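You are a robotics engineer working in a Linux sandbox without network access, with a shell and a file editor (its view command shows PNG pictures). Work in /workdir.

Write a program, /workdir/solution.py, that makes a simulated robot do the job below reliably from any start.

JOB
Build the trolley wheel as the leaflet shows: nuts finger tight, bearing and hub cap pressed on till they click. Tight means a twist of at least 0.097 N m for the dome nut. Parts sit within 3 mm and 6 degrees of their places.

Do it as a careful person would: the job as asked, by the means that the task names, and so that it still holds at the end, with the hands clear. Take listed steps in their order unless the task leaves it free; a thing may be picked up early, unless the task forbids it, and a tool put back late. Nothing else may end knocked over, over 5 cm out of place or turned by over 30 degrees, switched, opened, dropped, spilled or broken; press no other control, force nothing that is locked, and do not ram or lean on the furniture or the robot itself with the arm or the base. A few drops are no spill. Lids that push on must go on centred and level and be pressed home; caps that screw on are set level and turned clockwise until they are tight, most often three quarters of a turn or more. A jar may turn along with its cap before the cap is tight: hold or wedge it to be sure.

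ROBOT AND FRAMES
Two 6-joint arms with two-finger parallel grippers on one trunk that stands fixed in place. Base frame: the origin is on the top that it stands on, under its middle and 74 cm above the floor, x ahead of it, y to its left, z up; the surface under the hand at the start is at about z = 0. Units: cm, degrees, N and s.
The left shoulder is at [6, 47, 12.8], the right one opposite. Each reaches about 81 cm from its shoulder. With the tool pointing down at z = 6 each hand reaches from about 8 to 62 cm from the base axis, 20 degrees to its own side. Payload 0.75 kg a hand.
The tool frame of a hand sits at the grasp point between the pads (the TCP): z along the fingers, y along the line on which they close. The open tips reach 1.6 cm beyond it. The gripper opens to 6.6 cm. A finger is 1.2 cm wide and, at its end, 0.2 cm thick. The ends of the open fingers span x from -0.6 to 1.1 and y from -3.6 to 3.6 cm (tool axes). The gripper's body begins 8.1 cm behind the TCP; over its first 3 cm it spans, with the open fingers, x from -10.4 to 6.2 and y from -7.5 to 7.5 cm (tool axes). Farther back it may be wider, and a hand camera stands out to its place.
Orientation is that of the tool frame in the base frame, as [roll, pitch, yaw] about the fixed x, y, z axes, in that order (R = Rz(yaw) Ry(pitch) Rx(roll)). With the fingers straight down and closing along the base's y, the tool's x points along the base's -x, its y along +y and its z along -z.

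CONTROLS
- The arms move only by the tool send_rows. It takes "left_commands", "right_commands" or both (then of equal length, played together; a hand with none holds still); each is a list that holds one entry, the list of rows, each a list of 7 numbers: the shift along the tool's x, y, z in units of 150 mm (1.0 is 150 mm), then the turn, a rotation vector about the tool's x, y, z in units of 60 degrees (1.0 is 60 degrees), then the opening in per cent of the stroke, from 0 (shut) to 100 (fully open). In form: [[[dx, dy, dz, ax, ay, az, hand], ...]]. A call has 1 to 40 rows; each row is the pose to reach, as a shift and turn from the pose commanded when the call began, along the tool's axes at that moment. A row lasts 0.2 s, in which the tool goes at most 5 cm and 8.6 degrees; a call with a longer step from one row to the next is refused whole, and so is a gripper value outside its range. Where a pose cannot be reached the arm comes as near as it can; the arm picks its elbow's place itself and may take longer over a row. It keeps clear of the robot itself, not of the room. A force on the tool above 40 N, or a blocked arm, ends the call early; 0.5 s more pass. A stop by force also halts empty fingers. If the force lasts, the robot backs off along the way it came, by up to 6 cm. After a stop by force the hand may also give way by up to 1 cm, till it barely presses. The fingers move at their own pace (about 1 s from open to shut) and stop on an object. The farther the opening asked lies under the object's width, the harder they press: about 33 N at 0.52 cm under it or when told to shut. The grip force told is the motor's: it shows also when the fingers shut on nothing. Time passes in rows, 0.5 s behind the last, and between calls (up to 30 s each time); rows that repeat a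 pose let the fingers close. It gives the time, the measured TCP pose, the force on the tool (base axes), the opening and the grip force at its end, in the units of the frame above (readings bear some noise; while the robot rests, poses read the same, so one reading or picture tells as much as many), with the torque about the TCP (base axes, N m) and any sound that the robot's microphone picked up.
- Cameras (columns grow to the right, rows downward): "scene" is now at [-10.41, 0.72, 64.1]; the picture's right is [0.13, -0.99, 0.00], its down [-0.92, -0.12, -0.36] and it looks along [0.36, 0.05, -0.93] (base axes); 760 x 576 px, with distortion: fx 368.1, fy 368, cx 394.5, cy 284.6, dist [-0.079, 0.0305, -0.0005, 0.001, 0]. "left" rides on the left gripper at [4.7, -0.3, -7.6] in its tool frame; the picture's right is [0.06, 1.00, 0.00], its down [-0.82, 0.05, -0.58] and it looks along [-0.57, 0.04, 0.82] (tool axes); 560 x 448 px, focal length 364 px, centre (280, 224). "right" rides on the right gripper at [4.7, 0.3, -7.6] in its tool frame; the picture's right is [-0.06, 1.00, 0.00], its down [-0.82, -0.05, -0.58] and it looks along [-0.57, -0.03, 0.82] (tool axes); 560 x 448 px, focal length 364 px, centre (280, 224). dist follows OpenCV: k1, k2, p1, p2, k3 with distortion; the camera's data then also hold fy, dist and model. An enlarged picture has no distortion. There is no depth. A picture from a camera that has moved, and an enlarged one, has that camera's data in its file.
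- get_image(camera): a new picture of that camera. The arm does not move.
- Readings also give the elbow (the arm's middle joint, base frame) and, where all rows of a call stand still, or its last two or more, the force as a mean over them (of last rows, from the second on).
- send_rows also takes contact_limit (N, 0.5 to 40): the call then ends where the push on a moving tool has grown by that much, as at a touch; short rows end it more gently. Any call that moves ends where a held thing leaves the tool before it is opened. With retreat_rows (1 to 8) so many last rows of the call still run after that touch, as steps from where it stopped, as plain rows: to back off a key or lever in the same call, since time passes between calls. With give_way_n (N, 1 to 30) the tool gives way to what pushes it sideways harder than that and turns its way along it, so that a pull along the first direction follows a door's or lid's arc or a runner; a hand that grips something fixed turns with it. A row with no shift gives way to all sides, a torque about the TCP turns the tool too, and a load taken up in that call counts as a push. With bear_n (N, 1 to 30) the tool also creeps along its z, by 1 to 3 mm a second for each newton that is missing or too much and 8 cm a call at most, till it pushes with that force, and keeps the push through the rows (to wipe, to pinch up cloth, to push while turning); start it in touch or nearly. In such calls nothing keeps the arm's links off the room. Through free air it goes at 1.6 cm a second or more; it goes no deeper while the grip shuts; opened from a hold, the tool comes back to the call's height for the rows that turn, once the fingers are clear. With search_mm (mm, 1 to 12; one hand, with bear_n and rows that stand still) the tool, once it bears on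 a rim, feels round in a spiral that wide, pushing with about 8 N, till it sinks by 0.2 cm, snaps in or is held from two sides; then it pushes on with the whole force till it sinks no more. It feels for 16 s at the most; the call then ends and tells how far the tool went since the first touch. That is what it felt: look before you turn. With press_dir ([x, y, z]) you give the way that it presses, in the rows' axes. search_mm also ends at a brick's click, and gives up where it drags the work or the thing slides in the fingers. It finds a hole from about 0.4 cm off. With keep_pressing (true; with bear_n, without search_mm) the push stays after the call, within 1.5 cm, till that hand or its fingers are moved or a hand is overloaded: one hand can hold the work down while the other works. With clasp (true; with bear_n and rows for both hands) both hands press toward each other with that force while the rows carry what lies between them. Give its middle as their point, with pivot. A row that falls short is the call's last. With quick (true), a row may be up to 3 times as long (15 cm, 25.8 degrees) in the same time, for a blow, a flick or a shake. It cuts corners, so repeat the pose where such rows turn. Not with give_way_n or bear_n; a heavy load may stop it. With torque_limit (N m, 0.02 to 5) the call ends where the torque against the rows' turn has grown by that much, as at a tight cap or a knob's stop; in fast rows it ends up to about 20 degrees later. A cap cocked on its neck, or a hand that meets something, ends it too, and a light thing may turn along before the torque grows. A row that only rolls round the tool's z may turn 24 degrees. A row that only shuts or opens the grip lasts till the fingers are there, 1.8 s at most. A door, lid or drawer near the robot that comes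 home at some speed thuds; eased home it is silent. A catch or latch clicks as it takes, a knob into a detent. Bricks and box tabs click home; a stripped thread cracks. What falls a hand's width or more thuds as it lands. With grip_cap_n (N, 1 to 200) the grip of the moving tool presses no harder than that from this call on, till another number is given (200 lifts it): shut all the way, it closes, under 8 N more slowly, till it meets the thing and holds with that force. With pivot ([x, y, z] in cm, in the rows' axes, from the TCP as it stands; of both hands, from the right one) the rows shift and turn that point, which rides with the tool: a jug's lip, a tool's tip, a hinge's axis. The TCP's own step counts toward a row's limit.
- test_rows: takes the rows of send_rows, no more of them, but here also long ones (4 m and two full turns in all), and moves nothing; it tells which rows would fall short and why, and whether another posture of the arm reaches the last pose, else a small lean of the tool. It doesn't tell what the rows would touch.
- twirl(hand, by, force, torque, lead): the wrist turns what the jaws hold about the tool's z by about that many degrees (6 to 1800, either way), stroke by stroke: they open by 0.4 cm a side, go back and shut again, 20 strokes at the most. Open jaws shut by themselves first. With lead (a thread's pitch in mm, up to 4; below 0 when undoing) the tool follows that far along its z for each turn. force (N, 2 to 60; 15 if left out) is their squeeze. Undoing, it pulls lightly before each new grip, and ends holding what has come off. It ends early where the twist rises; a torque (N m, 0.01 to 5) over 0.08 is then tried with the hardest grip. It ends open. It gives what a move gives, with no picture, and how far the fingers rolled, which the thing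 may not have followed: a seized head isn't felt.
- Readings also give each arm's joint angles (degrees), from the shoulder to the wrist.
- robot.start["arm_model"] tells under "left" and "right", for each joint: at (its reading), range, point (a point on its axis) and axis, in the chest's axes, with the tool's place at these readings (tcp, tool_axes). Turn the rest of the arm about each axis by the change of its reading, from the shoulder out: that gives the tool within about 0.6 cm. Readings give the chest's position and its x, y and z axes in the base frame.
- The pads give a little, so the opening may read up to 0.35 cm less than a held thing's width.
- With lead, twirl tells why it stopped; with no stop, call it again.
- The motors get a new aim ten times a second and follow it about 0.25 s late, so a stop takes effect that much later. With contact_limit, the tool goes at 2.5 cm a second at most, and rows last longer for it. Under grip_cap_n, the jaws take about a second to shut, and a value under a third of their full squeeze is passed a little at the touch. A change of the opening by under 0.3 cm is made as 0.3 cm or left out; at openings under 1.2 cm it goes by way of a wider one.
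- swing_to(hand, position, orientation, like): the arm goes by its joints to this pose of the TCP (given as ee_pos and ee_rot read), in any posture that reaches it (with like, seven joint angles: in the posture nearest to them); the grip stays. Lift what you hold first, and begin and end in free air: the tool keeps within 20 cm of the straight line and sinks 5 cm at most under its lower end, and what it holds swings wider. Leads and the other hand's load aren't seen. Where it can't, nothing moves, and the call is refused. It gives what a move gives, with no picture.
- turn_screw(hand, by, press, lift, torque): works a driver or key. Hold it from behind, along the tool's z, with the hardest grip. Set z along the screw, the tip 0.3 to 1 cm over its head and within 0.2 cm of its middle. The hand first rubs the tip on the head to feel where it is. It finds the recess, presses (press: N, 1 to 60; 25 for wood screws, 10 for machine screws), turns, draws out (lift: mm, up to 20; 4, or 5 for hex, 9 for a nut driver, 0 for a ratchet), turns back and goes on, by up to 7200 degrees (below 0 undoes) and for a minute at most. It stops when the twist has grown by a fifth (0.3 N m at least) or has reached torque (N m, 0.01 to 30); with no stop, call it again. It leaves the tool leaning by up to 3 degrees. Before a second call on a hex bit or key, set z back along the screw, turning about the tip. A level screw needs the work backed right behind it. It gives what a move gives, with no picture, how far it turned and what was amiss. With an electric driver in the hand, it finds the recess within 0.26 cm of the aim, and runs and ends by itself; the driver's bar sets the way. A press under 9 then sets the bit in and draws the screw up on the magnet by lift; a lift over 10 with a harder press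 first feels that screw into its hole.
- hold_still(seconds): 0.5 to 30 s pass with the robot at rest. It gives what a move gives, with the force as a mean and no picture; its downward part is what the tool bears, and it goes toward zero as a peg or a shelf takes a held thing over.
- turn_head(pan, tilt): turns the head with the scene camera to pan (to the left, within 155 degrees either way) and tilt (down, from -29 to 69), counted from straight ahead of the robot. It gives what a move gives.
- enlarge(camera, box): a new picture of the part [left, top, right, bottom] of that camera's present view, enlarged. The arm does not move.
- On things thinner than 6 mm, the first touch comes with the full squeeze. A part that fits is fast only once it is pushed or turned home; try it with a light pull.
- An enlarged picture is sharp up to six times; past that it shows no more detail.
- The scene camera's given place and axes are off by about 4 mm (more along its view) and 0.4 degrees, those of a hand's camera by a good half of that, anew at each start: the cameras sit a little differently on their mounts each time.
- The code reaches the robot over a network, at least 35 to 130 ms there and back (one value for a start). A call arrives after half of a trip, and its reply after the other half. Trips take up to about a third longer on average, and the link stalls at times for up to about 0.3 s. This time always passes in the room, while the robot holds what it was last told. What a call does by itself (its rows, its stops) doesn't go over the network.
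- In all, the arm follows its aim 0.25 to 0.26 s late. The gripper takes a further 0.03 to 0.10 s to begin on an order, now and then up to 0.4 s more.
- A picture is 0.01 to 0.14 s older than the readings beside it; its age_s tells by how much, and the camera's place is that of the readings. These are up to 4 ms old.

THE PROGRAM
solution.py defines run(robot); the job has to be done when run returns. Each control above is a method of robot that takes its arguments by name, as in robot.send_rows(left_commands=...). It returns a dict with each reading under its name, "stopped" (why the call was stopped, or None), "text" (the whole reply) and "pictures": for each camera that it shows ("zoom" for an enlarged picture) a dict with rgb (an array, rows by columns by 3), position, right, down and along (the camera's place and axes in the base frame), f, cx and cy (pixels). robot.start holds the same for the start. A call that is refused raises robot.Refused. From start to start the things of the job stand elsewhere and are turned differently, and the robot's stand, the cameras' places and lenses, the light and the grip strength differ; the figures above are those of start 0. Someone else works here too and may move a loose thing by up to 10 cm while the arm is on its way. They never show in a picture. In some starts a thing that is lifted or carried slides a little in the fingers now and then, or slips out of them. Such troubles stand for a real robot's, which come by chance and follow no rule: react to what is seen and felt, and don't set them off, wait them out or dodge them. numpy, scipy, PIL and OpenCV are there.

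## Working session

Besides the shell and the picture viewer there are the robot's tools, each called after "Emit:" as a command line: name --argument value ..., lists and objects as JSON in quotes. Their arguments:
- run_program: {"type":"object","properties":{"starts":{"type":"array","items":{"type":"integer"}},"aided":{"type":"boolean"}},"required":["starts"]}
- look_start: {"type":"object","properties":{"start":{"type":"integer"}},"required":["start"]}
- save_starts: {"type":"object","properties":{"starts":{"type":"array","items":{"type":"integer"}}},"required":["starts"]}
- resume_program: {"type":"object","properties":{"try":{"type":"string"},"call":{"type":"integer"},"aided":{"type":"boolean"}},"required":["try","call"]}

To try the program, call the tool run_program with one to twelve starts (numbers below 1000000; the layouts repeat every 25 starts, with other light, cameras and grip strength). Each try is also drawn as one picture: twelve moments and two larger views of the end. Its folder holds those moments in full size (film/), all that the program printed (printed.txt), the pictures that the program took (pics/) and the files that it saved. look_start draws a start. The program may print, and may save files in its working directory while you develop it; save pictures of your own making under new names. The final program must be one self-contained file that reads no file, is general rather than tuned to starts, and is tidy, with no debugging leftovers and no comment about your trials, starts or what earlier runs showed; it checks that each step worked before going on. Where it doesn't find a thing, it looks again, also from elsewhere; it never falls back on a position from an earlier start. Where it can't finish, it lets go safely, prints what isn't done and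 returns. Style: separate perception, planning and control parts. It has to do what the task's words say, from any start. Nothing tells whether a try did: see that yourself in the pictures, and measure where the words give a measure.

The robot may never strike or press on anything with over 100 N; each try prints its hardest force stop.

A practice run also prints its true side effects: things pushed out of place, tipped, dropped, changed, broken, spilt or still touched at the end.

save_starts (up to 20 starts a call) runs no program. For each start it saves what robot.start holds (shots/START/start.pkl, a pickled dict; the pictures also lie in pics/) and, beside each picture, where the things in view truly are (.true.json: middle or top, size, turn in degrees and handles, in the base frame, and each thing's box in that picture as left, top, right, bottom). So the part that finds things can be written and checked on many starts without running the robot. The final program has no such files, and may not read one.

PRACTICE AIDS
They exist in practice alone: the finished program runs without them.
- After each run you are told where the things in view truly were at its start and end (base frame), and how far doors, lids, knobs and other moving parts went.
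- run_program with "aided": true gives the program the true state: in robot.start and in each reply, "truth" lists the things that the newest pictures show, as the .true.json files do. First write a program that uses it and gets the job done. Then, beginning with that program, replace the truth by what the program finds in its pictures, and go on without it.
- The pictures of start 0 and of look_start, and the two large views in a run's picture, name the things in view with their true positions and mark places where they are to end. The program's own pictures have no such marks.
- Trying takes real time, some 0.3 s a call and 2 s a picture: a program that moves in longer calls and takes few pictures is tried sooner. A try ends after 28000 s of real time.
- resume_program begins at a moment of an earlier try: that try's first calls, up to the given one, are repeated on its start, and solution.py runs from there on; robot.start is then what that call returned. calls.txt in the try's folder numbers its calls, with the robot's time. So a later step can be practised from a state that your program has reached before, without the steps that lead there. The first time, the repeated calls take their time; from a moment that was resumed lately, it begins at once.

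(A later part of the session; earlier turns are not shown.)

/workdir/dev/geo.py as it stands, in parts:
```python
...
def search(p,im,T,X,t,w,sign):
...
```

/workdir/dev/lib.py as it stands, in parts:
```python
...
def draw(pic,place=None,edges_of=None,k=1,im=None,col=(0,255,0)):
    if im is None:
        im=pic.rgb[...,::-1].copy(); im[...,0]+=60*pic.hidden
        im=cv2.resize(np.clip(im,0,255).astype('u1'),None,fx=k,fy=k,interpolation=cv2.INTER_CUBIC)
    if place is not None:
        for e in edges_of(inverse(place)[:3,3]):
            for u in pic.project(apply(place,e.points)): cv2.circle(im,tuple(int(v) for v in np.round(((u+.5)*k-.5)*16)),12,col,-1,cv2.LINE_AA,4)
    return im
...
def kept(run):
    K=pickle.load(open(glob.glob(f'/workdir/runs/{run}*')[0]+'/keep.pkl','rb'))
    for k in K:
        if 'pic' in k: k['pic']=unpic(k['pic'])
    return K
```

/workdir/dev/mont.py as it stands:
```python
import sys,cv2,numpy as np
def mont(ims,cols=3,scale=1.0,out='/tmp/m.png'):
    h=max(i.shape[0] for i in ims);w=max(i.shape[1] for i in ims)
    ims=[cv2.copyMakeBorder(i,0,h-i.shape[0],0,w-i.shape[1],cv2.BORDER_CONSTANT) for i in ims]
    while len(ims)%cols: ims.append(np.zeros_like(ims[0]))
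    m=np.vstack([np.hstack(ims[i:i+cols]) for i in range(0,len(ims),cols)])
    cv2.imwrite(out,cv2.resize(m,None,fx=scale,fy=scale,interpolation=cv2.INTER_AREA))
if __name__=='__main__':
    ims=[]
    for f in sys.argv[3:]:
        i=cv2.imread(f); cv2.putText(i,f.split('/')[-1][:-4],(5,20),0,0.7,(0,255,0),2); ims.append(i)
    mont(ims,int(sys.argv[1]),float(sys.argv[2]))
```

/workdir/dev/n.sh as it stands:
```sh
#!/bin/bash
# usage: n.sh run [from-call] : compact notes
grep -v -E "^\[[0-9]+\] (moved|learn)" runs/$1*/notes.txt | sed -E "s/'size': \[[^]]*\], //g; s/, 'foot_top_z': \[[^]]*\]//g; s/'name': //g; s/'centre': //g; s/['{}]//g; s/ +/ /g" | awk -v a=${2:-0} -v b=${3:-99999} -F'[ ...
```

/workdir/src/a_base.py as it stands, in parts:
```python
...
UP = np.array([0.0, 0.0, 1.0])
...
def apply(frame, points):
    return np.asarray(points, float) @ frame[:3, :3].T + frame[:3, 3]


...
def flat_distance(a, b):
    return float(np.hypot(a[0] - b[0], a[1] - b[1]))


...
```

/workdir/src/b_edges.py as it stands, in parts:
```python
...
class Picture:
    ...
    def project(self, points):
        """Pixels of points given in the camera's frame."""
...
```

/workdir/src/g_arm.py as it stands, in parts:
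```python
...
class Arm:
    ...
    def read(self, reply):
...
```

```bash
cd /workdir; for s in 25 26 27 28 29 30 31 32 33 34 35 36; do echo "== $s $(grep real runs/028_start$s/notes.txt)"; grep -E "FAILURE|REFUSED|Traceback|TEXT" runs/028_start$s/notes.txt | cut -c1-170; done
```

```text
== 25 [800] real 1956.3 cpu 52.16
[86] TEXT send_rows {} ['stopped in row 7 (left hand): the held thing left the tool; the commanded pose is now the measured one']
[86] FAILURE the left arm was stopped: stopped in row 7 (left hand): the held thing left the tool; the commanded pose is now the measured one
[117] FAILURE the tyre is no longer where it was
[212] TEXT send_rows {'bear_n': 6, 'search_mm': 3.0} ['the right tool went since the first touch: [-0.01, -0.03, -1.07]', 'stopped in row 10 (right hand): it sank and bea
[717] TEXT send_rows {} ['heard: snap']
[788] TEXT send_rows {} ['heard: snap']
== 26 [1098] real 2145.96 cpu 66.3
[150] FAILURE the dome nut is no longer where it was
[666] FAILURE the bearing is not on the hub
[810] FAILURE no bearing was found
[952] FAILURE no bearing was found
[1094] FAILURE no bearing was found
== 27 [736] real 2079.99 cpu 46.37
[664] TEXT send_rows {} ['heard: snap']
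[725] TEXT send_rows {} ['heard: snap']
== 28 [768] real 1921.61 cpu 50.68
[75] FAILURE the tyre does not sit right
[92] FAILURE the fingers missed the tyre
[95] TEXT send_rows {} ["right hand out of reach, approached as far as the arm can: row 1 (row 1: the arm can't take that pose from this posture; short by 0.0 cm and 4.0 
[203] FAILURE the wheel is not where it was
[222] FAILURE the dome nut is no longer where it was
[706] TEXT send_rows {} ['heard: snap']
[757] TEXT send_rows {} ['heard: snap']
== 29 [675] real 1806.62 cpu 45.12
[102] TEXT send_rows {'bear_n': 6, 'search_mm': 3.0} ['the left tool went since the first touch: [0.12, -0.31, -0.99]', 'stopped in row 10 (left hand): it sank and bears 
[116] FAILURE the dome nut is no longer where it was
[612] TEXT send_rows {} ['heard: snap']
[664] TEXT send_rows {} ['heard: snap']
== 30 [687] real 1761.52 cpu 41.57
[614] TEXT send_rows {} ['heard: snap']
[676] TEXT send_rows {} ['heard: snap']
== 31 [898] real 2107.02 cpu 47.92
[597] TEXT send_rows {} ['stopped in row 5 (right hand): the force on the tool passed its limit at 40 N (the readings are from after the stop); the commanded pose is now 
[597] FAILURE the right arm was stopped: stopped in row 5 (right hand): the force on the tool passed its limit at 40 N (the readings are from after the stop); the command
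[822] TEXT send_rows {} ['heard: snap']
[887] TEXT send_rows {} ['heard: snap']
== 32 [689] real 1880.42 cpu 38.99
[626] TEXT send_rows {} ['heard: snap']
[678] TEXT send_rows {} ['heard: snap']
== 33 [692] real 1791.41 cpu 39.82
[626] TEXT send_rows {} ['heard: snap']
[681] TEXT send_rows {} ['heard: snap']
== 34 [1093] real 1896.1 cpu 118.0
[128] FAILURE the dome nut is no longer where it was
[358] FAILURE the nut is not between the fingers
[380] FAILURE the nut has come off its stud
[650] FAILURE no dome nut was found
[794] FAILURE no dome nut was found
[943] FAILURE no dome nut was found
[1089] FAILURE no dome nut was found
== 35 [634] real 1731.92 cpu 38.54
[555] FAILURE the fingers missed the bearing
[578] FAILURE the fingers missed the bearing
[601] TEXT send_rows {} ["right hand out of reach, approached as far as the arm can: row 1 (row 1: the arm would meet the robot's body; short by 0.5 cm and 0.0 degrees)"]
[601] FAILURE the right arm was stopped: it fell short
[626] TEXT send_rows {} ["right hand out of reach, approached as far as the arm can: row 1 (row 1: the arm would meet the robot's body; short by 0.4 cm and 0.0 degrees)"]
[626] FAILURE the right arm was stopped: it fell short
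== 36 [1167] real 2199.97 cpu 64.79
[738] FAILURE the bearing is not on the hub
[882] FAILURE no bearing was found
[1022] FAILURE no bearing was found
[1163] FAILURE no bearing was found
```

```bash
cd /workdir && W=220 dev/n.sh 028_start26 585 670 | grep -v chose; echo; W=220 dev/n.sh 028_start36 655 740 | grep -v chose
```

```text
[585] locate spacer tube 0.95 105 [17.9 36.74 0.91] -0.01 0.17
[595] grabbed spacer tube [0.34 0. 5.14] 1.29
[599] locate held spacer tube 0.53 40 [ 0.03 0. 0.06 0.04 -0.02 0. ]
[600] locate wheel 0.97 152 [16.65 2.36 0.02] -39.49 0.07
[608] refine 0.92 133 [ 0.03 -0.02 -0.04 0.09 0.09 -0.22]
[608] hover miss [0.13 0.05 0.02] [-0.07 -0.04 -0.23] (true, array([-0.1, -0.1, 8.7]), 0)
[613] refine 0.89 131 [-0.02 0. -0.01 0.13 0.08 -0. ]
[613] hover miss [ 0.01 -0.03 0.05] [0.18 0.23 0.17] (true, array([0. , 0. , 8.6]), 1)
[614] locate held spacer tube 0.69 52 [ 0.02 0.01 0.06 0.09 0.16 -0. ]
[615] tube down [ 0. 0. 0.1 -0. -0. -0. ] (true, array([ 0.1, -0.1, 7.7]), 1)
[616] tube down [ 0. -0.03 -0.02 -0. 0. 0. ] (true, array([ 0.1, -0.1, 5.7]), 0)
[622] locate wheel 0.87 205 [16.65 2.39 0. ] -39.5 0.21
[623] height spacer tube 0.44 28 -0.12 0.05
[623] (true, array([0. , 0. , 3.3]), 0)
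[623] ===== the bearing
[626] locate bearing 0.93 126 [16.8 14.48 -0.03] 0.0 0.0
[629] locate bearing 0.81 110 [16.79 14.51 -0.03] 0.0 0.01
[633] grabbed bearing [0.23 0. 1.86] 2.48
[637] locate held bearing 0.72 86 [ 0.01 0.02 0.03 0.01 -0.28 0. ]
[638] locate wheel 0.99 156 [16.65 2.29 0.03] -39.51 0.48
[646] refine 0.91 116 [ 0.04 -0.02 -0.05 -0. 0.02 0.03]
[646] hover miss [ 0.03 -0.05 -0.02] [ 0.44 -0.14 0.02] (true, array([0. , 0. , 7.4]), 1)
[647] locate held bearing 0.67 80 [ 0.01 0.02 0.03 0.01 -0.23 0. ]
[648] set on [-0.11 -0. -0.44 -0. -0. 0. ] (true, array([0. , 0. , 6.9]), 1)
[649] started [-0.1 0.01 -0.46 -0. -0. 0. ] (true, array([0. , 0. , 6.9]), 0)
[650] started [-0.04 0.03 -0.59 -0. -0. 0. ] (true, array([0. , 0. , 6.8]), 4)
[656] locate wheel 0.78 185 [16.65 2.44 -0. ] 50.5 0.29
[657] height bearing 0.29 40 0.66 0.03
[660] locate wheel 0.81 192 [16.52 2.35 -0.04] -39.48 0.3
[661] height bearing 0.28 38 0.54 0.11
[665] locate wheel 0.81 194 [16.76 2.36 -0. ] 50.51 0.4
[666] height bearing 0.28 38 0.54 0.1
[666] (true, array([0. , 0. , 6.6]), 14)
[666] FAILURE the bearing is not on the hub

[663] grabbed spacer tube [0.35 0. 5.24] 1.29
[668] locate held spacer tube 0.68 50 [ 0.09 0. 0.13 0.05 0.18 -0. ]
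[669] locate wheel 0.97 149 [16.87 2. 0.03] 22.99 0.14
[677] refine 0.9 129 [-0.04 -0.01 -0.03 0.04 -0.06 0.04]
[677] hover miss [ 0.03 -0.06 -0.05] [-0.22 -0.06 0.02] (true, array([0. , 0.1, 8.9]), 0)
[678] locate held spacer tube 0.59 44 [ 0.08 -0. 0.13 0. 0.19 0. ]
[679] tube down [ 0. -0.06 0.19 0.01 0. -0. ] (true, array([0. , 0. , 8.1]), 0)
[680] tube down [ 0.05 -0.07 -0.26 0. 0. 0. ] (true, array([0.1, 0. , 5.8]), 0)
[686] locate wheel 0.89 215 [16.8 2.02 -0.01] 113.02 0.17
[687] height spacer tube 0.16 10 -0.38 0.08
[690] locate wheel 0.83 196 [16.71 1.92 0.01] 22.96 0.3
[691] height spacer tube 0.22 14 -0.5 0.08
[695] locate wheel 0.89 212 [16.87 2. -0.02] 23.0 0.25
[696] height spacer tube 0.5 32 0.06 0.03
[696] (true, array([0. , 0. , 3.3]), 0)
[696] ===== the bearing
[700] locate bearing 0.96 130 [18.58 18.56 -0.09] 0.0 0.0
[703] locate bearing 0.88 119 [18.57 18.56 -0.07] 0.0 0.02
[707] grabbed bearing [0.33 0. 2. ] 2.46
[711] locate held bearing 0.68 80 [-0. -0. 0.02 -0.01 0.05 0. ]
[712] locate wheel 1.0 155 [16.85 2. 0.03] 23.01 0.18
[718] refine 0.95 124 [-0.05 0.01 -0.04 -0.02 -0.01 0.12]
[718] hover miss [-0.01 -0. -0. ] [ 0.07 0.05 -0.03] (true, array([0.1, 0.1, 7.4]), 0)
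[719] locate held bearing 0.63 74 [-0. -0. 0.02 -0.01 0.06 0. ]
[720] set on [ 0. 0.05 -0.58 -0. -0. 0. ] (true, array([0.1, 0.1, 6.8]), 5)
[721] started [ 0.01 0.02 -0.62 -0.01 -0. -0. ] (true, array([0.1, 0.1, 6.8]), 5)
[722] started [ 0. 0.03 -0.62 -0. -0. -0. ] (true, array([0.1, 0.1, 6.8]), 5)
[728] locate wheel 0.82 200 [16.8 2.06 0.01] 22.97 0.21
[729] height bearing 0.21 29 0.72 0.06
[732] locate wheel 0.8 191 [16.78 1.98 0. ] 22.97 0.26
[733] height bearing 0.26 36 0.42 0.11
[737] locate wheel 0.82 195 [16.88 2.05 -0.01] 22.99 0.17
[738] height bearing 0.29 39 0.64 0.1
[738] (true, array([0.1, 0. , 6.6]), 16)
[738] FAILURE the bearing is not on the hub
```

```bash
cd /workdir && for s in 25 26 27 28 29 30 31 32 33 36; do echo "== $s"; W=150 dev/n.sh 028_start$s 500 | awk '/the bearing$/{p=1} /the hub cap$/{p=0} p' | grep -E "hover miss|set on|started|height bearing|press|grabbed|\] \(true|snap" | sed 's/array//; s/true, //' | tail -n 14; done; cat dev/lib.py
```

```text
== 25
[688] hover miss [-0.02 0.09 0.06] [-0.07 -0.09 -0.17] (([0.1, 0. , 7.3]), 0)
[690] set on [-0.02 -0.01 -0.52 0. -0. 0. ] (([0.1, 0.1, 6.9]), 0)
[691] started [-0.03 -0.02 -0.53 0. -0. 0.01] (([0.1, 0.1, 6.8]), 0)
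[692] started [-0.07 -0.07 -0.64 0. -0. 0.01] (([0. , 0. , 6.7]), 1)
[699] height bearing 0.76 104 0.08 0.02
[699] (([0. , 0. , 6.3]), 0)
[710] hover miss [-0.1 -0.13 -0.04] [-0.03 0.02 0.11] None
[713] hover miss [-0. -0.03 -0.2 ] [-0.01 0.26 0.06] None
[715] press 6.0 6.71 [0.5, 5.4, 13.6] (([0. , 0. , 6.3]), 0)
[716] press 10.0 6.71 [0.7, 1.7, 15.4] (([0. , 0. , 6.3]), 0)
[717] TEXT send_rows [heard: snap]
[717] press 14.0 6.63 [1.6, 5.8, 19.4] (([0. , 0. , 6.2]), 0)
[723] height bearing 0.8 109 -0.04 0.01
[723] (([0. , 0. , 6.2]), 0)
== 26
[633] grabbed bearing [0.23 0. 1.86] 2.48
[646] hover miss [ 0.03 -0.05 -0.02] [ 0.44 -0.14 0.02] (([0. , 0. , 7.4]), 1)
[648] set on [-0.11 -0. -0.44 -0. -0. 0. ] (([0. , 0. , 6.9]), 1)
[649] started [-0.1 0.01 -0.46 -0. -0. 0. ] (([0. , 0. , 6.9]), 0)
[650] started [-0.04 0.03 -0.59 -0. -0. 0. ] (([0. , 0. , 6.8]), 4)
[657] height bearing 0.29 40 0.66 0.03
[661] height bearing 0.28 38 0.54 0.11
[666] height bearing 0.28 38 0.54 0.1
[666] (([0. , 0. , 6.6]), 14)
== 27
[641] hover miss [-0. -0.06 -0.17] [-0.11 0.15 0.02] (([0. , 0. , 7.6]), 0)
[643] set on [ 0.01 -0. -0.59 0. -0. -0. ] (([0. , 0. , 6.8]), 0)
[644] started [ 0.02 -0.01 -0.72 -0. -0. -0. ] (([0. , 0. , 6.7]), 0)
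[645] started [ 0.02 -0.01 -0.72 -0. -0. -0. ] (([0. , 0. , 6.7]), 0)
[652] height bearing 0.76 103 0.1 0.02
[652] (([0. , 0. , 6.3]), 0)
[659] hover miss [-0.03 0.01 0.12] [ 0.13 -0.06 -0.12] None
[661] press 6.0 6.75 [1.7, 3.6, 13.4] (([0. , 0. , 6.3]), 0)
[662] press 10.0 6.74 [4.0, 9.7, 18.9] (([0. , 0. , 6.3]), 0)
[663] press 14.0 6.73 [0.7, -0.8, 18.2] (([0. , 0. , 6.3]), 0)
[664] TEXT send_rows [heard: snap]
[664] press 18.0 6.66 [2.0, 1.9, 20.5] (([0. , 0. , 6.2]), 0)
[670] height bearing 0.75 102 0.0 0.0
[670] (([0. , 0. , 6.2]), 0)
== 28
[675] grabbed bearing [0.28 0. 1.91] 2.48
[684] hover miss [-0.04 -0.04 0.04] [ 0.19 0.18 -0. ] (([0. , 0. , 7.2]), 0)
[686] set on [-0.01 0.01 -0.65 -0. 0. -0. ] (([0. , 0. , 6.6]), 1)
[687] started [-0.01 0.01 -0.66 -0. 0. -0. ] (([0. , 0. , 6.6]), 1)
[688] started [-0.01 0.01 -0.66 0. 0. -0. ] (([0. , 0. , 6.6]), 1)
[695] height bearing 0.82 111 0.1 0.02
[695] (([0. , 0. , 6.3]), 0)
[702] hover miss [-0. -0.05 -0.06] [-0.09 0.14 -0.04] None
[704] press 6.0 6.7 [1.1, 1.0, 13.2] (([0. , 0. , 6.3]), 0)
[705] press 10.0 6.69 [4.6, 10.2, 19.7] (([0. , 0. , 6.3]), 0)
[706] TEXT send_rows [heard: snap]
[706] press 14.0 6.59 [4.6, 12.1, 24.8] (([0. , 0. , 6.2]), 0)
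[712] height bearing 0.85 115 0.0 0.0
[712] (([0. , 0.1, 6.2]), 0)
== 29
[587] hover miss [ 0.19 0.14 -0.02] [ 0.07 -0.05 0.1 ] (([-0.2, -0.2, 7.5]), 0)
[590] hover miss [ 0.02 0.04 -0.05] [-0.15 -0.02 -0.13] (([ 0. , -0.1, 7.5]), 0)
[592] set on [ 0.05 -0.01 -0.64 0. -0. -0. ] (([ 0. , -0.1, 6.8]), 0)
[593] started [ 0.05 -0.01 -0.64 0. -0. -0. ] (([ 0. , -0.1, 6.8]), 0)
[594] started [ 0.05 -0.01 -0.64 0. -0. -0. ] (([ 0. , -0.1, 6.8]), 0)
[601] height bearing 0.85 116 0.14 0.01
[601] (([ 0. , -0.1, 6.3]), 0)
[608] hover miss [ 0.05 -0.04 0.08] [-0.07 -0.07 0.16] None
[610] press 6.0 6.72 [-0.7, 2.6, 13.3] (([ 0. , -0.1, 6.3]), 0)
[611] press 10.0 6.72 [0.9, -1.1, 15.9] (([ 0. , -0.1, 6.3]), 0)
[612] TEXT send_rows [heard: snap]
[612] press 14.0 6.63 [1.9, -10.6, 25.5] (([ 0. , -0.1, 6.2]), 0)
[618] height bearing 0.85 115 0.04 0.01
[618] (([ 0. , -0.1, 6.2]), 0)
== 30
[589] hover miss [ 0.03 -0.02 -0. ] [-0.03 0.04 -0.14] (([0. , 0.1, 7.3]), 0)
[591] set on [-0.02 0.05 -0.34 0. -0. -0. ] (([0. , 0.2, 6.9]), 0)
[592] started [-0.01 -0.03 -0.46 0. -0. -0. ] (([0. , 0.1, 6.8]), 3)
[593] started [ 0.01 -0.1 -0.61 -0. 0. -0. ] (([0. , 0. , 6.7]), 3)
[600] height bearing 0.74 101 0.1 0.02
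[600] (([0. , 0.1, 6.3]), 0)
[607] hover miss [ 0.1 -0.13 -0. ] [0.16 0.09 0.03] None
[610] hover miss [0.01 0.06 0.01] [ 0.07 0.1 -0.01] None
[612] press 6.0 6.72 [-1.1, -3.6, 11.0] (([0. , 0.1, 6.3]), 0)
[613] press 10.0 6.72 [-0.7, -0.9, 15.3] (([0. , 0.1, 6.3]), 0)
[614] TEXT send_rows [heard: snap]
[614] press 14.0 6.61 [-0.8, -1.3, 18.0] (([0. , 0. , 6.2]), 0)
[620] height bearing 0.78 106 0.04 0.01
[620] (([0. , 0. , 6.2]), 0)
== 31
[796] hover miss [-0.03 -0.04 -0.02] [-0.14 0.18 0.29] (([0. , 0. , 7.3]), 0)
[798] set on [-0.04 0.05 -0.62 0. 0. 0. ] (([-0.1, 0. , 6.7]), 0)
[799] started [-0.03 0.04 -0.69 0.01 0. 0. ] (([-0.1, 0.1, 6.6]), 0)
[800] started [-0.03 0.03 -0.7 0.01 -0. 0. ] (([-0.1, 0.1, 6.6]), 0)
[810] height bearing 0.82 112 0.18 0.01
[810] (([-0.1, 0.1, 6.3]), 0)
[817] hover miss [ 0.04 0.06 -0.17] [0.09 0.42 0.21] None
[819] press 6.0 6.72 [-0.7, -2.4, 9.9] (([-0.1, 0.1, 6.3]), 0)
[820] press 7.0 6.71 [-2.7, 6.8, 11.1] (([0. , 0.1, 6.3]), 0)
[821] press 11.0 6.7 [-1.2, -2.8, 16.8] (([0. , 0.1, 6.3]), 0)
[822] TEXT send_rows [heard: snap]
[822] press 15.0 6.59 [0.5, -10.1, 22.0] (([-0.1, 0.1, 6.2]), 0)
[828] height bearing 0.85 116 0.02 0.01
[828] (([-0.1, 0.1, 6.2]), 0)
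== 32
[599] hover miss [-0.11 0. -0.05] [-0.15 -0.05 0.16] (([0.2, 0.1, 7.3]), 0)
[602] hover miss [ 0.04 0.02 -0.09] [-0.39 0.02 0.1 ] (([0.1, 0.1, 7.4]), 1)
[604] set on [-0.02 -0.07 -0.71 -0. 0. -0. ] (([0.1, 0. , 6.6]), 1)
[605] started [-0.02 -0.06 -0.71 -0. 0. -0. ] (([0.1, 0. , 6.6]), 1)
[606] started [-0.02 -0.06 -0.71 -0. 0. -0. ] (([0.1, 0. , 6.6]), 1)
[613] height bearing 0.76 103 0.12 0.02
[613] (([0.1, 0. , 6.3]), 0)
[622] hover miss [ 0.01 0.02 -0.08] [-0.14 0.12 0.08] None
[624] press 6.0 6.72 [-0.4, -2.3, 10.7] (([0.1, 0. , 6.3]), 0)
[625] press 10.0 6.7 [-1.3, -4.8, 14.1] (([0.1, 0. , 6.3]), 0)
[626] TEXT send_rows [heard: snap]
[626] press 14.0 6.59 [-0.6, -4.7, 16.8] (([0.1, 0. , 6.2]), 0)
[632] height bearing 0.78 106 0.0 0.0
[632] (([0.1, 0. , 6.2]), 0)
== 33
[599] hover miss [-0.05 -0.01 -0. ] [-0.11 -0.05 -0.12] (([ 0.1, -0.1, 7.5]), 0)
[601] set on [ 0.02 -0.01 -0.57 0. -0. -0. ] (([ 0.1, -0.1, 6.9]), 0)
[602] started [ 0.01 -0.01 -0.62 0. -0. -0. ] (([ 0.1, -0.1, 6.9]), 0)
[603] started [-0.04 -0.03 -0.68 0. 0. -0. ] (([ 0.1, -0.1, 6.8]), 1)
[610] height bearing 0.76 103 0.14 0.01
[610] (([ 0.1, -0.1, 6.3]), 0)
[619] hover miss [-0.14 -0.1 -0.07] [ 0.27 -0.21 0.12] None
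[622] hover miss [-0.04 0.04 -0.07] [-0.04 -0.06 -0.06] None
[624] press 6.0 6.65 [0.5, 0.6, 11.8] (([ 0.1, -0.1, 6.3]), 0)
[625] press 10.0 6.62 [2.5, 8.3, 18.3] (([ 0.1, -0.1, 6.3]), 0)
[626] TEXT send_rows [heard: snap]
[626] press 14.0 6.55 [1.6, 6.8, 20.4] (([ 0.1, -0.1, 6.2]), 0)
[632] height bearing 0.81 110 0.0 0.01
[632] (([ 0.1, -0.1, 6.2]), 0)
== 36
[707] grabbed bearing [0.33 0. 2. ] 2.46
[718] hover miss [-0.01 -0. -0. ] [ 0.07 0.05 -0.03] (([0.1, 0.1, 7.4]), 0)
[720] set on [ 0. 0.05 -0.58 -0. -0. 0. ] (([0.1, 0.1, 6.8]), 5)
[721] started [ 0.01 0.02 -0.62 -0.01 -0. -0. ] (([0.1, 0.1, 6.8]), 5)
[722] started [ 0. 0.03 -0.62 -0. -0. -0. ] (([0.1, 0.1, 6.8]), 5)
[729] height bearing 0.21 29 0.72 0.06
[733] height bearing 0.26 36 0.42 0.11
[738] height bearing 0.29 39 0.64 0.1
[738] (([0.1, 0. , 6.6]), 16)
import glob,pickle,sys
for _f in sorted(glob.glob('/workdir/src/[a-y]_*.py')): exec(compile(open(_f).read(),_f,'exec'))
sys.path.insert(0,'/workdir/dev')
from mont import mont
np.set_printoptions(precision=2,suppress=True,linewidth=170)
def draw(pic,place=None,edges_of=None,k=1,im=None,col=(0,255,0)):
    if im is None:
        im=pic.rgb[...,::-1].copy(); im[...,0]+=60*pic.hidden
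        im=cv2.resize(np.clip(im,0,255).astype('u1'),None,fx=k,fy=k,interpolation=cv2.INTER_CUBIC)
    if place is not None:
        for e in edges_of(inverse(place)[:3,3]):
            for u in pic.project(apply(place,e.points)): cv2.circle(im,tuple(int(v) for v in np.round(((u+.5)*k-.5)*16)),12,col,-1,cv2.LINE_AA,4)
    return im
def toolpose(r,h): return pose(r[h+'_ee_pos'],Rotation.from_euler('xyz',r[h+'_ee_rot'],degrees=True).as_matrix())
def plot(x,y,c=None,title='',W=560,H=150,line=True):
    x,y=np.asarray(x,float),np.asarray(y,float); im=np.full((H,W,3),255,'u1'); lo,hi=y.min(),y.max()+1e-6
    px=45+(x-x.min())/(np.ptp(x)+1e-9)*(W-55); py=H-10-(y-lo)/(hi-lo)*(H-22)
    for v in np.linspace(lo,hi,4):
        yy=int(H-10-(v-lo)/(hi-lo)*(H-22)); cv2.line(im,(45,yy),(W,yy),(220,220,220)); cv2.putText(im,f'{v:.2f}',(0,yy+4),0,.4,(0,0,0))
    if line: cv2.polylines(im,[np.c_[px,py].astype('i4')],False,(150,150,150))
    for i in range(len(x)): cv2.circle(im,(int(px[i]),int(py[i])),3,(0,0,0) if c is None else c[i],-1)
    cv2.putText(im,title+f' [{x.min():.1f}..{x.max():.1f}]',(60,10),0,.4,(0,100,0)); return im
def note(*a): pass
def keep(**k): pass
def unpic(d):
    p=Picture.__new__(Picture); p.rgb=d['rgb'].astype('f4'); p.height,p.width=p.rgb.shape[:2]; p.focal=d['focal'];p.centre=d['centre'];p.camera=d['camera'];p.dist=d['dist'];p._channels={}
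    p.hidden=np.unpackbits(d['hidden'])[:p.height*p.width].reshape(p.height,p.width).astype('f4'); return p
def kept(run):
    K=pickle.load(open(glob.glob(f'/workdir/runs/{run}*')[0]+'/keep.pkl','rb'))
    for k in K:
        if 'pic' in k: k['pic']=unpic(k['pic'])
    return K
```

```bash
cd /workdir && cat dev/mont.py; cat > /tmp/v.py <<'E'
exec(open('/workdir/dev/lib.py').read())
ims=[]
for run,calls in (('028_start26',(647,657,661,666)),('028_start36',(719,729,733,738))):
    for k in kept(run):
        if k['call'] in calls and 'pic' in k: ims.append(draw(k['pic'],k['place'],globals()[k['kind']]))
mont(ims,4) if False else None
rows=[np.hstack([cv2.resize(i,(420,336)) for i in ims[j:j+4]]) for j in (0,4)]
cv2.imwrite('/tmp/m.png',np.vstack(rows))
E
python3 /tmp/v.py
```

```text
import sys,cv2,numpy as np
def mont(ims,cols=3,scale=1.0,out='/tmp/m.png'):
    h=max(i.shape[0] for i in ims);w=max(i.shape[1] for i in ims)
    ims=[cv2.copyMakeBorder(i,0,h-i.shape[0],0,w-i.shape[1],cv2.BORDER_CONSTANT) for i in ims]
    while len(ims)%cols: ims.append(np.zeros_like(ims[0]))
    m=np.vstack([np.hstack(ims[i:i+cols]) for i in range(0,len(ims),cols)])
    cv2.imwrite(out,cv2.resize(m,None,fx=scale,fy=scale,interpolation=cv2.INTER_AREA))
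if __name__=='__main__':
    ims=[]
    for f in sys.argv[3:]:
        i=cv2.imread(f); cv2.putText(i,f.split('/')[-1][:-4],(5,20),0,0.7,(0,255,0),2); ims.append(i)
    mont(ims,int(sys.argv[1]),float(sys.argv[2]))
```

View /tmp/m.png

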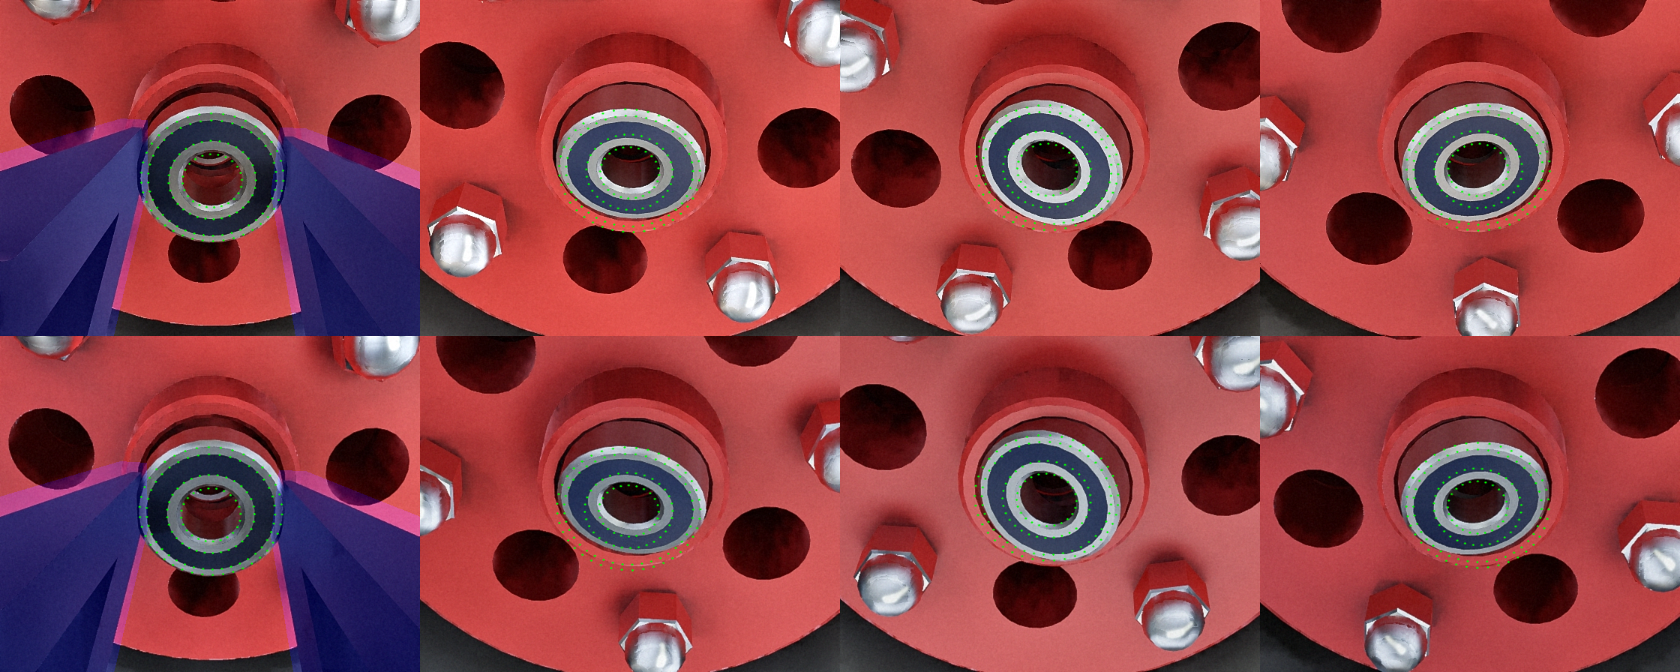

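```bash
cd /workdir && W=210 dev/n.sh 028_start34 300 382 | grep -v -E "chose|locate wheel|refine" | sed 's/array//g; s/true, //'; echo;  W=210 dev/n.sh 028_start31 560 600 | grep -v -E "locate wheel|refine" | sed 's/array//g; s/true, //'
```

```text
[301] stroke 240 0.03 0.31 1.22 (nut, [15.4, -2.1, 6.1], 0, rel, -41, wheel, [18.8, -4.1], -31.0)
[304] regrip -0.05 [-0.08 -0.08] 0.48
[306] stroke 84 -0.0 0.27 1.22 (nut, [15.4, -2.1, 6.1], 0, rel, -124, wheel, [18.8, -4.1], -31.0)
[309] regrip -0.03 [-0.06 -0.1 ] 0.37
[311] step 0.39 0.27 1.22 32.2 (nut, [15.4, -2.1, 6.1], 0, rel, -136, wheel, [18.8, -4.1], -31.0)
[312] step 0.1 0.29 1.22 32.1 (nut, [15.4, -2.1, 6.1], 0, rel, -148, wheel, [18.8, -4.1], -31.0)
[313] step 0.25 0.3 1.22 32.2 (nut, [15.4, -2.1, 6.1], 0, rel, -160, wheel, [18.8, -4.1], -31.0)
[314] step 0.25 0.29 1.22 31.8 (nut, [15.4, -2.1, 6.1], 0, rel, -172, wheel, [18.8, -4.1], -31.0)
[315] step 0.25 0.28 1.22 32.1 (nut, [15.4, -2.1, 6.1], 0, rel, 176, wheel, [18.8, -4.1], -31.0)
[316] step 0.22 0.28 1.22 32.3 (nut, [15.4, -2.1, 6.1], 0, rel, 164, wheel, [18.8, -4.1], -31.0)
[317] step 0.41 0.28 1.22 32.0 (nut, [15.4, -2.1, 6.0], 0, rel, 152, wheel, [18.8, -4.1], -31.0)
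[318] step 0.69 0.27 1.22 32.2 (nut, [15.4, -2.1, 6.0], 0, rel, 143, wheel, [18.8, -4.1], -31.0)
[319] step 0.98 0.25 1.24 31.7 (nut, [15.4, -2.1, 6.0], 0, rel, 136, wheel, [18.8, -4.1], -31.0)
[326] height dome nut 0.58 29 0.06 0.03
[326] (nut, [15.5, -2.1, 6.1], 0, rel, 136, wheel, [18.8, -4.1], -31.0)
[326] ===== the dome nuts
[329] locate dome nut 0.63 47 [ 3.16 -16.87 -0.1 ] 60.64 0.04
[332] locate dome nut 0.44 28 [ 2.83 -16.32 -1.04] 63.02 0.01
[336] grabbed dome nut [0.02 0. 1.88] 1.22
[340] locate held dome nut 0.31 8 [-0.15 0.03 -0.11 0. -0. 0. ]
[349] hover miss [-0.02 0.04 0.11] [ 0.06 -0.08 0.05] (([-0.11, -0.34, 7.3 ]), 1)
[350] locate held dome nut 0.68 17 [-0.14 0. -0.1 -0.02 -0. 0. ]
[351] nut down [ 0.03 -0.04 -0.01 0. 0. -0. ] 14.85 (nut, [20.7, -1.1, 6.8], 1, rel, -91, wheel, [18.8, -4.1], -31.0)
[354] stroke 137 0.62 0.83 1.22 (nut, [20.3, -0.6, 6.8], 1, rel, 134, wheel, [18.8, -4.1], -32.0)
[357] regrip -0.05 [-0.05 0.02] 0.26
[358] FAILURE the nut is not between the fingers
[371] height dome nut 0.2 10 0.74 0.19
[375] height dome nut 0.21 11 -0.44 0.3
[380] height dome nut 0.14 7 -0.4 0.25
[380] FAILURE the nut has come off its stud

[562] chose 0.01 [ 8.17 -19.37 9.97] 0.55 0.0
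[564] locate dome nut 0.68 50 [ 7.95 -17.9 -0.06] 61.17 0.01
[565] chose 0.28 [ 7.95 -17.93 1.85] -24.96 0.0
[567] locate dome nut 0.86 54 [ 7.85 -17.95 0.09] 61.5 0.15
[581] grabbed dome nut [0.08 0. 1.84] 1.23
[583] chose 1.77 [14.48 -2.54 8.17] 84.03 0.0
[586] locate held dome nut 0.76 19 [ 0.02 0. 0.02 -0.01 -0. -0. ]
[595] hover miss [-0. 0.02 -0.05] [-0.02 0.21 -0.25] (([-0.09, 0.04, 7.3 ]), 1)
[596] locate held dome nut 0.69 18 [ 0.02 0. 0.01 -0.03 -0. -0. ]
[597] TEXT send_rows [stopped in row 5 (right hand): the force on the tool passed its limit at 40 N (the readings are from after the stop); the commanded pose is now the measured one]
[597] FAILURE the right arm was stopped: stopped in row 5 (right hand): the force on the tool passed its limit at 40 N (the readings are from after the stop); the commanded pose is now the measured one
```

```bash
cd /workdir && grep -E "^\[(58[3-9]|59[0-9]|60[0-3])\]" runs/028_start31/notes.txt | cut -c1-200 | grep -v learn; sed -n '590,602p' runs/028_start31/calls.txt | cut -c1-250; ls runs/028_start31 runs/028_start31/film; grep "chose" runs/028_start31/notes.txt | awk -F'[][]' '$2>600 && $2<700' | cut -c1-100
```

```text
[583] chose 1.77 [14.48 -2.54  8.17] 84.03 0.0
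[585] moved right [18.12  0.62 16.76] [0.03 0.04 0.11] [-0.2  -0.69 -0.16  0.04 -0.31 -0.28] [ -10.47   34.25  -65.87    0.57   36.97 -111.86]
[586] locate held dome nut 0.76 19 [ 0.02  0.    0.02 -0.01 -0.   -0.  ]
[587] locate wheel 0.95 146 [16.67  0.77  0.05] -31.54 0.14
[588] moved right [14.46 -2.52  9.61] [-0.06  0.02 -0.08] [ 0.3  -2.38 -0.02  0.09 -0.06  0.5 ] [  3.39  -6.13  23.53   0.23 -17.59   3.11]
[589] moved right [14.04 -2.74  9.39] [-0.13 -0.02  0.  ] [ 0.16 -2.28 -0.08  0.08 -0.12  0.36] [ 0.26 -0.37  1.03  0.1  -0.74  0.23]
[590] moved right [14.65 -2.5   8.26] [0.14 0.04 0.07] [-0.06 -0.57  0.29  0.09 -0.39 -0.07] [-0.58  1.22  0.49  0.09 -1.78 -0.6 ]
[591] moved right [14.06 -2.63  9.27] [-0.11  0.09 -0.11] [ 0.06 -2.47 -0.52  0.09  0.21  0.06] [ 0.51 -1.3  -0.21  0.1   1.42  0.5 ]
[592] moved right [14.47 -2.51  8.29] [-0.04  0.03  0.11] [-0.24 -0.27 -0.04  0.14 -0.   -0.08] [-0.58  1.01  0.58  0.09 -1.56 -0.9 ]
[593] moved right [14.1  -2.67  9.38] [-0.07  0.05 -0.01] [ 0.02 -2.5  -0.39  0.09 -0.    0.36] [ 0.26 -0.95 -0.7   0.15  1.96  0.44]
[594] moved right [14.52 -2.58  8.24] [ 0.01 -0.04  0.06] [-0.21 -0.27 -0.04  0.1  -0.14 -0.03] [-0.52  1.07  0.71  0.09 -1.85 -0.34]
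[595] refine 0.8 98 [ 0.02 -0.01  0.01 -0.03 -0.2  -0.09]
[595] hover miss [-0.    0.02 -0.05] [-0.02  0.21 -0.25] ('true', array([-0.09,  0.04,  7.3 ]), 1)
[596] locate held dome nut 0.69 18 [ 0.02  0.    0.01 -0.03 -0.   -0.  ]
[597] TEXT send_rows {} ['stopped in row 5 (right hand): the force on the tool passed its limit at 40 N (the readings are from after the stop); the commanded pose is now the measured one']
[597] FAILURE the right arm was stopped: stopped in row 5 (right hand): the force on the tool passed its limit at 40 N (the readings are from after the stop); the commanded pose is now the measured on
[602] moved right [ 17.96 -14.     3.09] [ 0.04 -0.03  0.25] [-0.13  0.12  0.19  0.02 -0.68 -0.18] [ -9.02   6.98  34.53   0.36 -24.64  -0.24]
[603] moved right [ 18.01 -13.92   1.81] [0.08 0.05 0.07] [ 0.14 -0.03  0.28 -0.1  -0.55 -0.  ] [ 0.06  1.62  0.87  0.   -2.57 -0.11]
590 888.1 s send_rows
591 889.3 s send_rows
592 890.9 s send_rows
593 892.1 s send_rows
594 893.8 s send_rows
595 893.8 s get_image
596 894.0 s enlarge
597 895.6 s send_rows
598 896.7 s hold_still
599 897.7 s send_rows
600 899.1 s send_rows
601 899.9 s swing_to
602 902.7 s send_rows
runs/028_start31:
calls.txt
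ck.pkl
film
film.png
keep.pkl
notes.txt
pics
printed.txt
solution.py

runs/028_start31/film:
00_0s.png
01_44s.png
02_74s.png
03_129s.png
04_207s.png
05_327s.png
06_454s.png
07_626s.png
08_777s.png
09_956s.png
10_1119s.png
11_1355s.png
[608] chose 0.01 [ 17.79 -15.37   9.97] 0.45 0.0
[612] chose 0.27 [ 17.98 -13.92   1.85] 24.66 0.0
[622] chose 1.77 [14.58 -2.57  8.15] 9.32 0.0
```

```bash
cd /workdir && cat > /tmp/st.py <<'E'
import re,glob,sys,numpy as np
np.set_printoptions(precision=2,suppress=True,linewidth=200)
for f in sorted(glob.glob('/workdir/runs/%s*/notes.txt'%sys.argv[1])):
    L=open(f).read().split('\n'); out=[]; loc=[]; held=[]
    for l in L:
        m=re.match(r'\[(\d+)\] locate dome nut ([\d.]+) (\d+) \[([^]]*)\]',l)
        if m: loc.append((float(m[2]),np.array(m[4].split(),float)))
        m=re.match(r'\[(\d+)\] locate held dome nut ([\d.]+) (\d+) \[([^]]*)\]',l)
        if m: v=np.array(m[4].split(),float); held.append('%.2f/%.2f(%s)'%(v[0],v[2],m[2]))
        if 'grabbed dome' in l: held=[]; g=' '.join('%.2f'%a[0] for a in loc[-2:])+' d%.2f z%.2f'%(np.linalg.norm((loc[-1][1]-loc[-2][1])[:2]),loc[-1][1][2])
        m=re.search(r'hover miss \[([^]]*)\].*array\(\[([^]]*)\]',l)
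        if m: tm=np.array(m[2].split(','),float)[:2]+np.array(m[1].split(),float)[:2]
        if 'nut down' in l: print(f.split('/')[3][-2:],l.split(']')[0][1:],g,' '.join(held),'err',tm,'down',np.array(re.search(r'down \[([^]]*)',l)[1].split(),float)[:3])
E
python3 /tmp/st.py 028
```

```text
25 263 0.61 0.86 d0.07 z0.17 -0.02/-0.00(0.37) -0.01/-0.01(0.45) err [0.06 0.07] down [ 0.02 -0.01  0.12]
25 358 0.65 0.62 d0.09 z0.21 0.02/0.03(0.46) 0.01/0.01(0.44) err [ 0.18 -0.03] down [ 0.03 -0.03  0.06]
25 444 0.62 0.83 d0.18 z0.13 0.06/0.04(0.33) 0.06/0.04(0.41) err [0.18 0.08] down [ 0.05 -0.06  0.05]
25 547 0.59 0.78 d0.19 z0.12 -0.08/-0.07(0.52) -0.08/-0.08(0.56) err [0.07 0.  ] down [ 0.   -0.06  0.26]
26 187 0.61 0.71 d0.08 z0.15 0.05/0.04(0.52) 0.06/0.07(0.52) err [0.1  0.13] down [ 0.   -0.01  0.11]
26 284 0.59 0.68 d0.56 z0.13 0.04/0.05(0.59) 0.04/0.05(0.59) err [0.04 0.05] down [-0.01  0.01  0.03]
26 401 0.60 0.84 d0.03 z0.17 0.08/0.07(0.67) 0.13/0.09(0.41) err [-0.03 -0.08] down [-0.07 -0.04  0.04]
26 522 0.80 0.75 d0.13 z0.21 0.03/0.04(0.37) 0.04/0.03(0.63) err [-0.05  0.04] down [-0.06  0.09 -0.02]
27 152 0.51 0.74 d0.17 z0.11 -0.02/-0.01(0.56) -0.01/-0.02(0.48) err [ 0.01 -0.05] down [0.05 0.02 0.08]
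27 226 0.43 0.63 d0.73 z0.12 0.05/0.04(0.48) 0.05/0.05(0.56) err [-0.07  0.  ] down [0.08 0.01 0.11]
27 333 0.81 0.89 d0.02 z0.13 0.01/0.01(0.44) 0.01/0.02(0.52) err [-0.02  0.03] down [-0.   -0.01  0.16]
27 484 0.51 0.65 d0.12 z0.15 0.00/0.00(0.59) 0.01/-0.01(0.54) err [ 0.05 -0.12] down [0.02 0.   0.09]
28 258 0.53 0.86 d0.04 z0.06 -0.08/-0.05(0.74) -0.09/-0.06(0.48) err [-0.14 -0.21] down [0.01 0.04 0.13]
28 345 0.75 0.89 d0.05 z0.01 -0.02/-0.02(0.7) -0.02/-0.02(0.7) err [0.06 0.1 ] down [-0.06  0.03  0.17]
28 476 0.73 0.84 d0.07 z0.05 -0.02/-0.01(0.81) -0.02/-0.01(0.85) err [-0.08 -0.03] down [0.04 0.08 0.14]
28 554 0.50 0.76 d0.13 z0.05 0.02/0.02(0.44) 0.01/0.02(0.48) err [-0.01 -0.05] down [ 0.01 -0.01  0.05]
29 158 0.75 0.70 d0.13 z0.20 0.02/0.02(0.62) 0.03/0.02(0.72) err [-0.13 -0.04] down [0.01 0.   0.14]
29 251 0.89 0.87 d0.03 z0.20 -0.01/-0.00(0.41) -0.00/0.02(0.5) err [ 0.05 -0.08] down [ 0.01 -0.01 -0.  ]
29 344 0.75 0.78 d0.01 z0.20 0.02/0.02(0.58) 0.02/0.02(0.42) err [0.01 0.06] down [-0.03  0.05 -0.02]
29 448 0.41 0.83 d0.50 z0.15 -0.05/-0.03(0.44) -0.05/-0.03(0.37) err [0.   0.07] down [ 0.   -0.04  0.02]
30 187 0.62 0.89 d0.04 z0.04 -0.03/-0.03(0.68) -0.04/-0.02(0.85) err [0.01 0.03] down [ 0.02 -0.08  0.18]
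30 270 0.42 0.67 d0.54 z0.00 -0.01/-0.01(0.81) -0.02/0.01(0.85) err [0.02 0.06] down [ 0.01 -0.05  0.2 ]
30 369 0.80 0.95 d0.02 z-0.01 0.06/0.05(0.92) -0.06/-0.08(0.85) err [0.02 0.1 ] down [ 0.01 -0.03  0.36]
30 460 0.81 0.73 d0.16 z-0.10 0.07/0.04(0.85) 0.07/0.04(0.73) err [0.1  0.05] down [0.02 0.03 0.25]
31 211 0.94 0.90 d0.02 z0.11 0.02/0.03(0.73) 0.03/0.02(0.63) err [-0.03 -0.01] down [0.02 0.   0.08]
31 354 0.56 0.65 d0.09 z0.08 0.03/0.03(0.75) 0.03/0.02(0.63) err [-0.03  0.07] down [0.01 0.01 0.12]
31 487 0.74 0.86 d0.06 z0.07 0.05/0.04(0.59) 0.05/0.05(0.52) err [0.03 0.09] down [ 0.01 -0.    0.05]
31 647 0.61 0.83 d0.05 z0.13 0.02/0.02(0.48) 0.02/0.01(0.48) err [0.06 0.  ] down [0.07 0.06 0.05]
32 162 0.51 0.73 d0.03 z0.19 0.04/0.04(0.48) 0.04/0.04(0.37) err [ 0.1  -0.09] down [ 0.04 -0.07  0.09]
32 275 0.43 0.71 d0.50 z0.29 0.00/0.01(0.39) 0.01/-0.00(0.36) err [ 0.11 -0.11] down [ 0.03 -0.03 -0.01]
32 383 0.74 0.61 d0.04 z-0.01 0.04/0.04(0.48) 0.04/0.04(0.41) err [ 0.14 -0.12] down [-0.05 -0.02  0.02]
32 478 0.56 0.71 d0.06 z0.15 -0.10/-0.07(0.52) -0.13/-0.09(0.65) err [ 0.06 -0.22] down [ 0.01 -0.    0.18]
33 146 0.52 0.56 d0.42 z-0.70 0.08/0.07(0.44) 0.10/0.07(0.31) err [-0.01 -0.03] down [-0.02 -0.01 -0.07]
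33 269 0.58 0.63 d0.34 z-0.42 0.08/0.07(0.44) 0.08/0.07(0.48) err [0.12 0.  ] down [-0.08  0.01 -0.12]
33 366 0.73 0.86 d0.15 z0.31 0.01/0.02(0.52) 0.01/0.02(0.31) err [-0.06 -0.14] down [ 0.08  0.01 -0.01]
33 450 0.59 0.78 d0.08 z0.35 -0.02/-0.02(0.48) -0.03/-0.02(0.56) err [ 0.07 -0.22] down [-0.07  0.08  0.05]
34 174 0.75 0.55 d0.07 z-0.26 0.13/0.08(0.64) 0.12/0.11(0.52) err [ 0.06 -0.03] down [-0.05  0.02  0.06]
34 261 0.83 0.87 d0.16 z0.21 -0.01/0.00(0.52) -0.01/0.01(0.37) err [ 0.19 -0.05] down [-0.04 -0.03  0.09]
34 351 0.63 0.44 d0.64 z-1.04 -0.15/-0.11(0.31) -0.14/-0.10(0.68) err [-0.13 -0.3 ] down [ 0.03 -0.04 -0.01]
34 428 0.61 0.76 d0.04 z0.26 0.05/0.05(0.46) 0.05/0.05(0.48) err [-0.09 -0.06] down [0.05 0.1  0.44]
35 143 0.65 0.76 d0.04 z-0.00 -0.00/-0.00(0.81) -0.00/-0.00(0.63) err [-0.04  0.04] down [-0.06 -0.03  0.19]
35 237 0.91 0.86 d0.06 z0.04 0.02/0.02(0.78) 0.01/0.03(0.78) err [0.05 0.05] down [-0.01  0.01  0.12]
35 324 0.72 0.87 d0.14 z-0.09 0.01/-0.03(0.74) 0.00/-0.03(0.78) err [-0.02  0.1 ] down [-0.01 -0.02  0.25]
35 424 0.70 0.75 d0.07 z-0.09 0.02/-0.00(0.63) 0.02/0.01(0.44) err [-0.07  0.08] down [ 0.13 -0.04  0.19]
36 177 0.61 0.76 d0.10 z-0.03 0.04/0.01(0.63) 0.05/0.01(0.78) err [0.14 0.02] down [-0.01 -0.01  0.17]
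36 283 0.76 0.79 d0.12 z0.01 0.03/0.03(0.78) -0.03/-0.02(0.73) err [0.09 0.05] down [-0.11 -0.04  0.1 ]
36 388 0.65 0.81 d0.16 z0.03 -0.02/0.01(0.79) -0.01/-0.01(0.88) err [0.05 0.03] down [-0.07 -0.01  0.11]
36 529 0.71 0.89 d0.03 z0.05 -0.02/0.00(0.88) -0.02/-0.00(0.85) err [0.03 0.01] down [-0.07  0.11  0.11]
```

```bash
cd /workdir && cat > /tmp/v.py <<'E'
exec(open('/workdir/dev/lib.py').read())
import re
ims=[]
for s in range(25,37):
    K=[k for k in kept('028_start%d'%s) if k.get('tag')=='dome nut']
    for k in K:
        P=k['pic'].camera@k['place']
        if abs(P[2,3])>0.36 and flat_distance(P[:3,3],k['guess'][:3,3])<2.5 and k['call']<700:
            print(s,k['call'],P[:3,3],k['spread'])
            u=k['pic'].project(apply(k['place'],0.8*UP)); sc=k['pic'].focal[0]/k['place'][2,3]; r=int(1.7*sc)
            im=draw(k['pic'],k['place'],nut_edges,k=3); im=cv2.getRectSubPix(im,(6*r,6*r),tuple(float(x) for x in u*3)); im=cv2.resize(im,(300,300),interpolation=cv2.INTER_AREA)
            cv2.putText(im,'%d %d z%.2f'%(s,k['call'],P[2,3]),(5,15),0,.5,(0,255,255)); ims.append(im)
mont(ims[:20],5)
E
python3 /tmp/v.py
```

```text
25 511 [  2.72 -14.76  -0.39] 4.0
26 160 [31.1  25.32  0.63] 4.0
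26 247 [21.1  23.96 -1.87] 4.0
27 119 [  3.33 -32.01  -1.68] 4.0
27 122 [  7.6  -20.81  -0.46] 4.0
27 208 [  0.95 -18.65  -1.49] 4.0
27 435 [  3.37 -31.91  -1.36] 1.0
28 174 [ 11.05 -35.29  -0.53] 4.0
28 222 [  6.91 -25.33  -0.6 ] 1.0
28 435 [ 10.17 -14.95  -1.92] 4.0
29 126 [34.42 25.    1.14] 4.0
30 243 [  8.24 -27.5   -1.36] 4.0
32 240 [  0.26 -22.98  -1.18] 4.0
33 121 [  2.41 -30.64   0.41] 4.0
33 124 [  2.24 -30.26  -0.7 ] 1.0
33 246 [ 11.38 -20.05  -1.76] 4.0
33 249 [ 11.17 -20.32  -0.42] 1.0
33 339 [  7.06 -19.     0.61] 4.0
34 128 [  2.19 -26.22  -0.6 ] 1.0
34 141 [  2.13 -27.32   1.01] 4.0
34 243 [  9.61 -22.36  -0.43] 4.0
34 332 [  2.83 -16.32  -1.04] 1.0
34 610 [-5.34 31.51 -1.03] 4.0
36 352 [26.64 21.25 -0.64] 4.0
```

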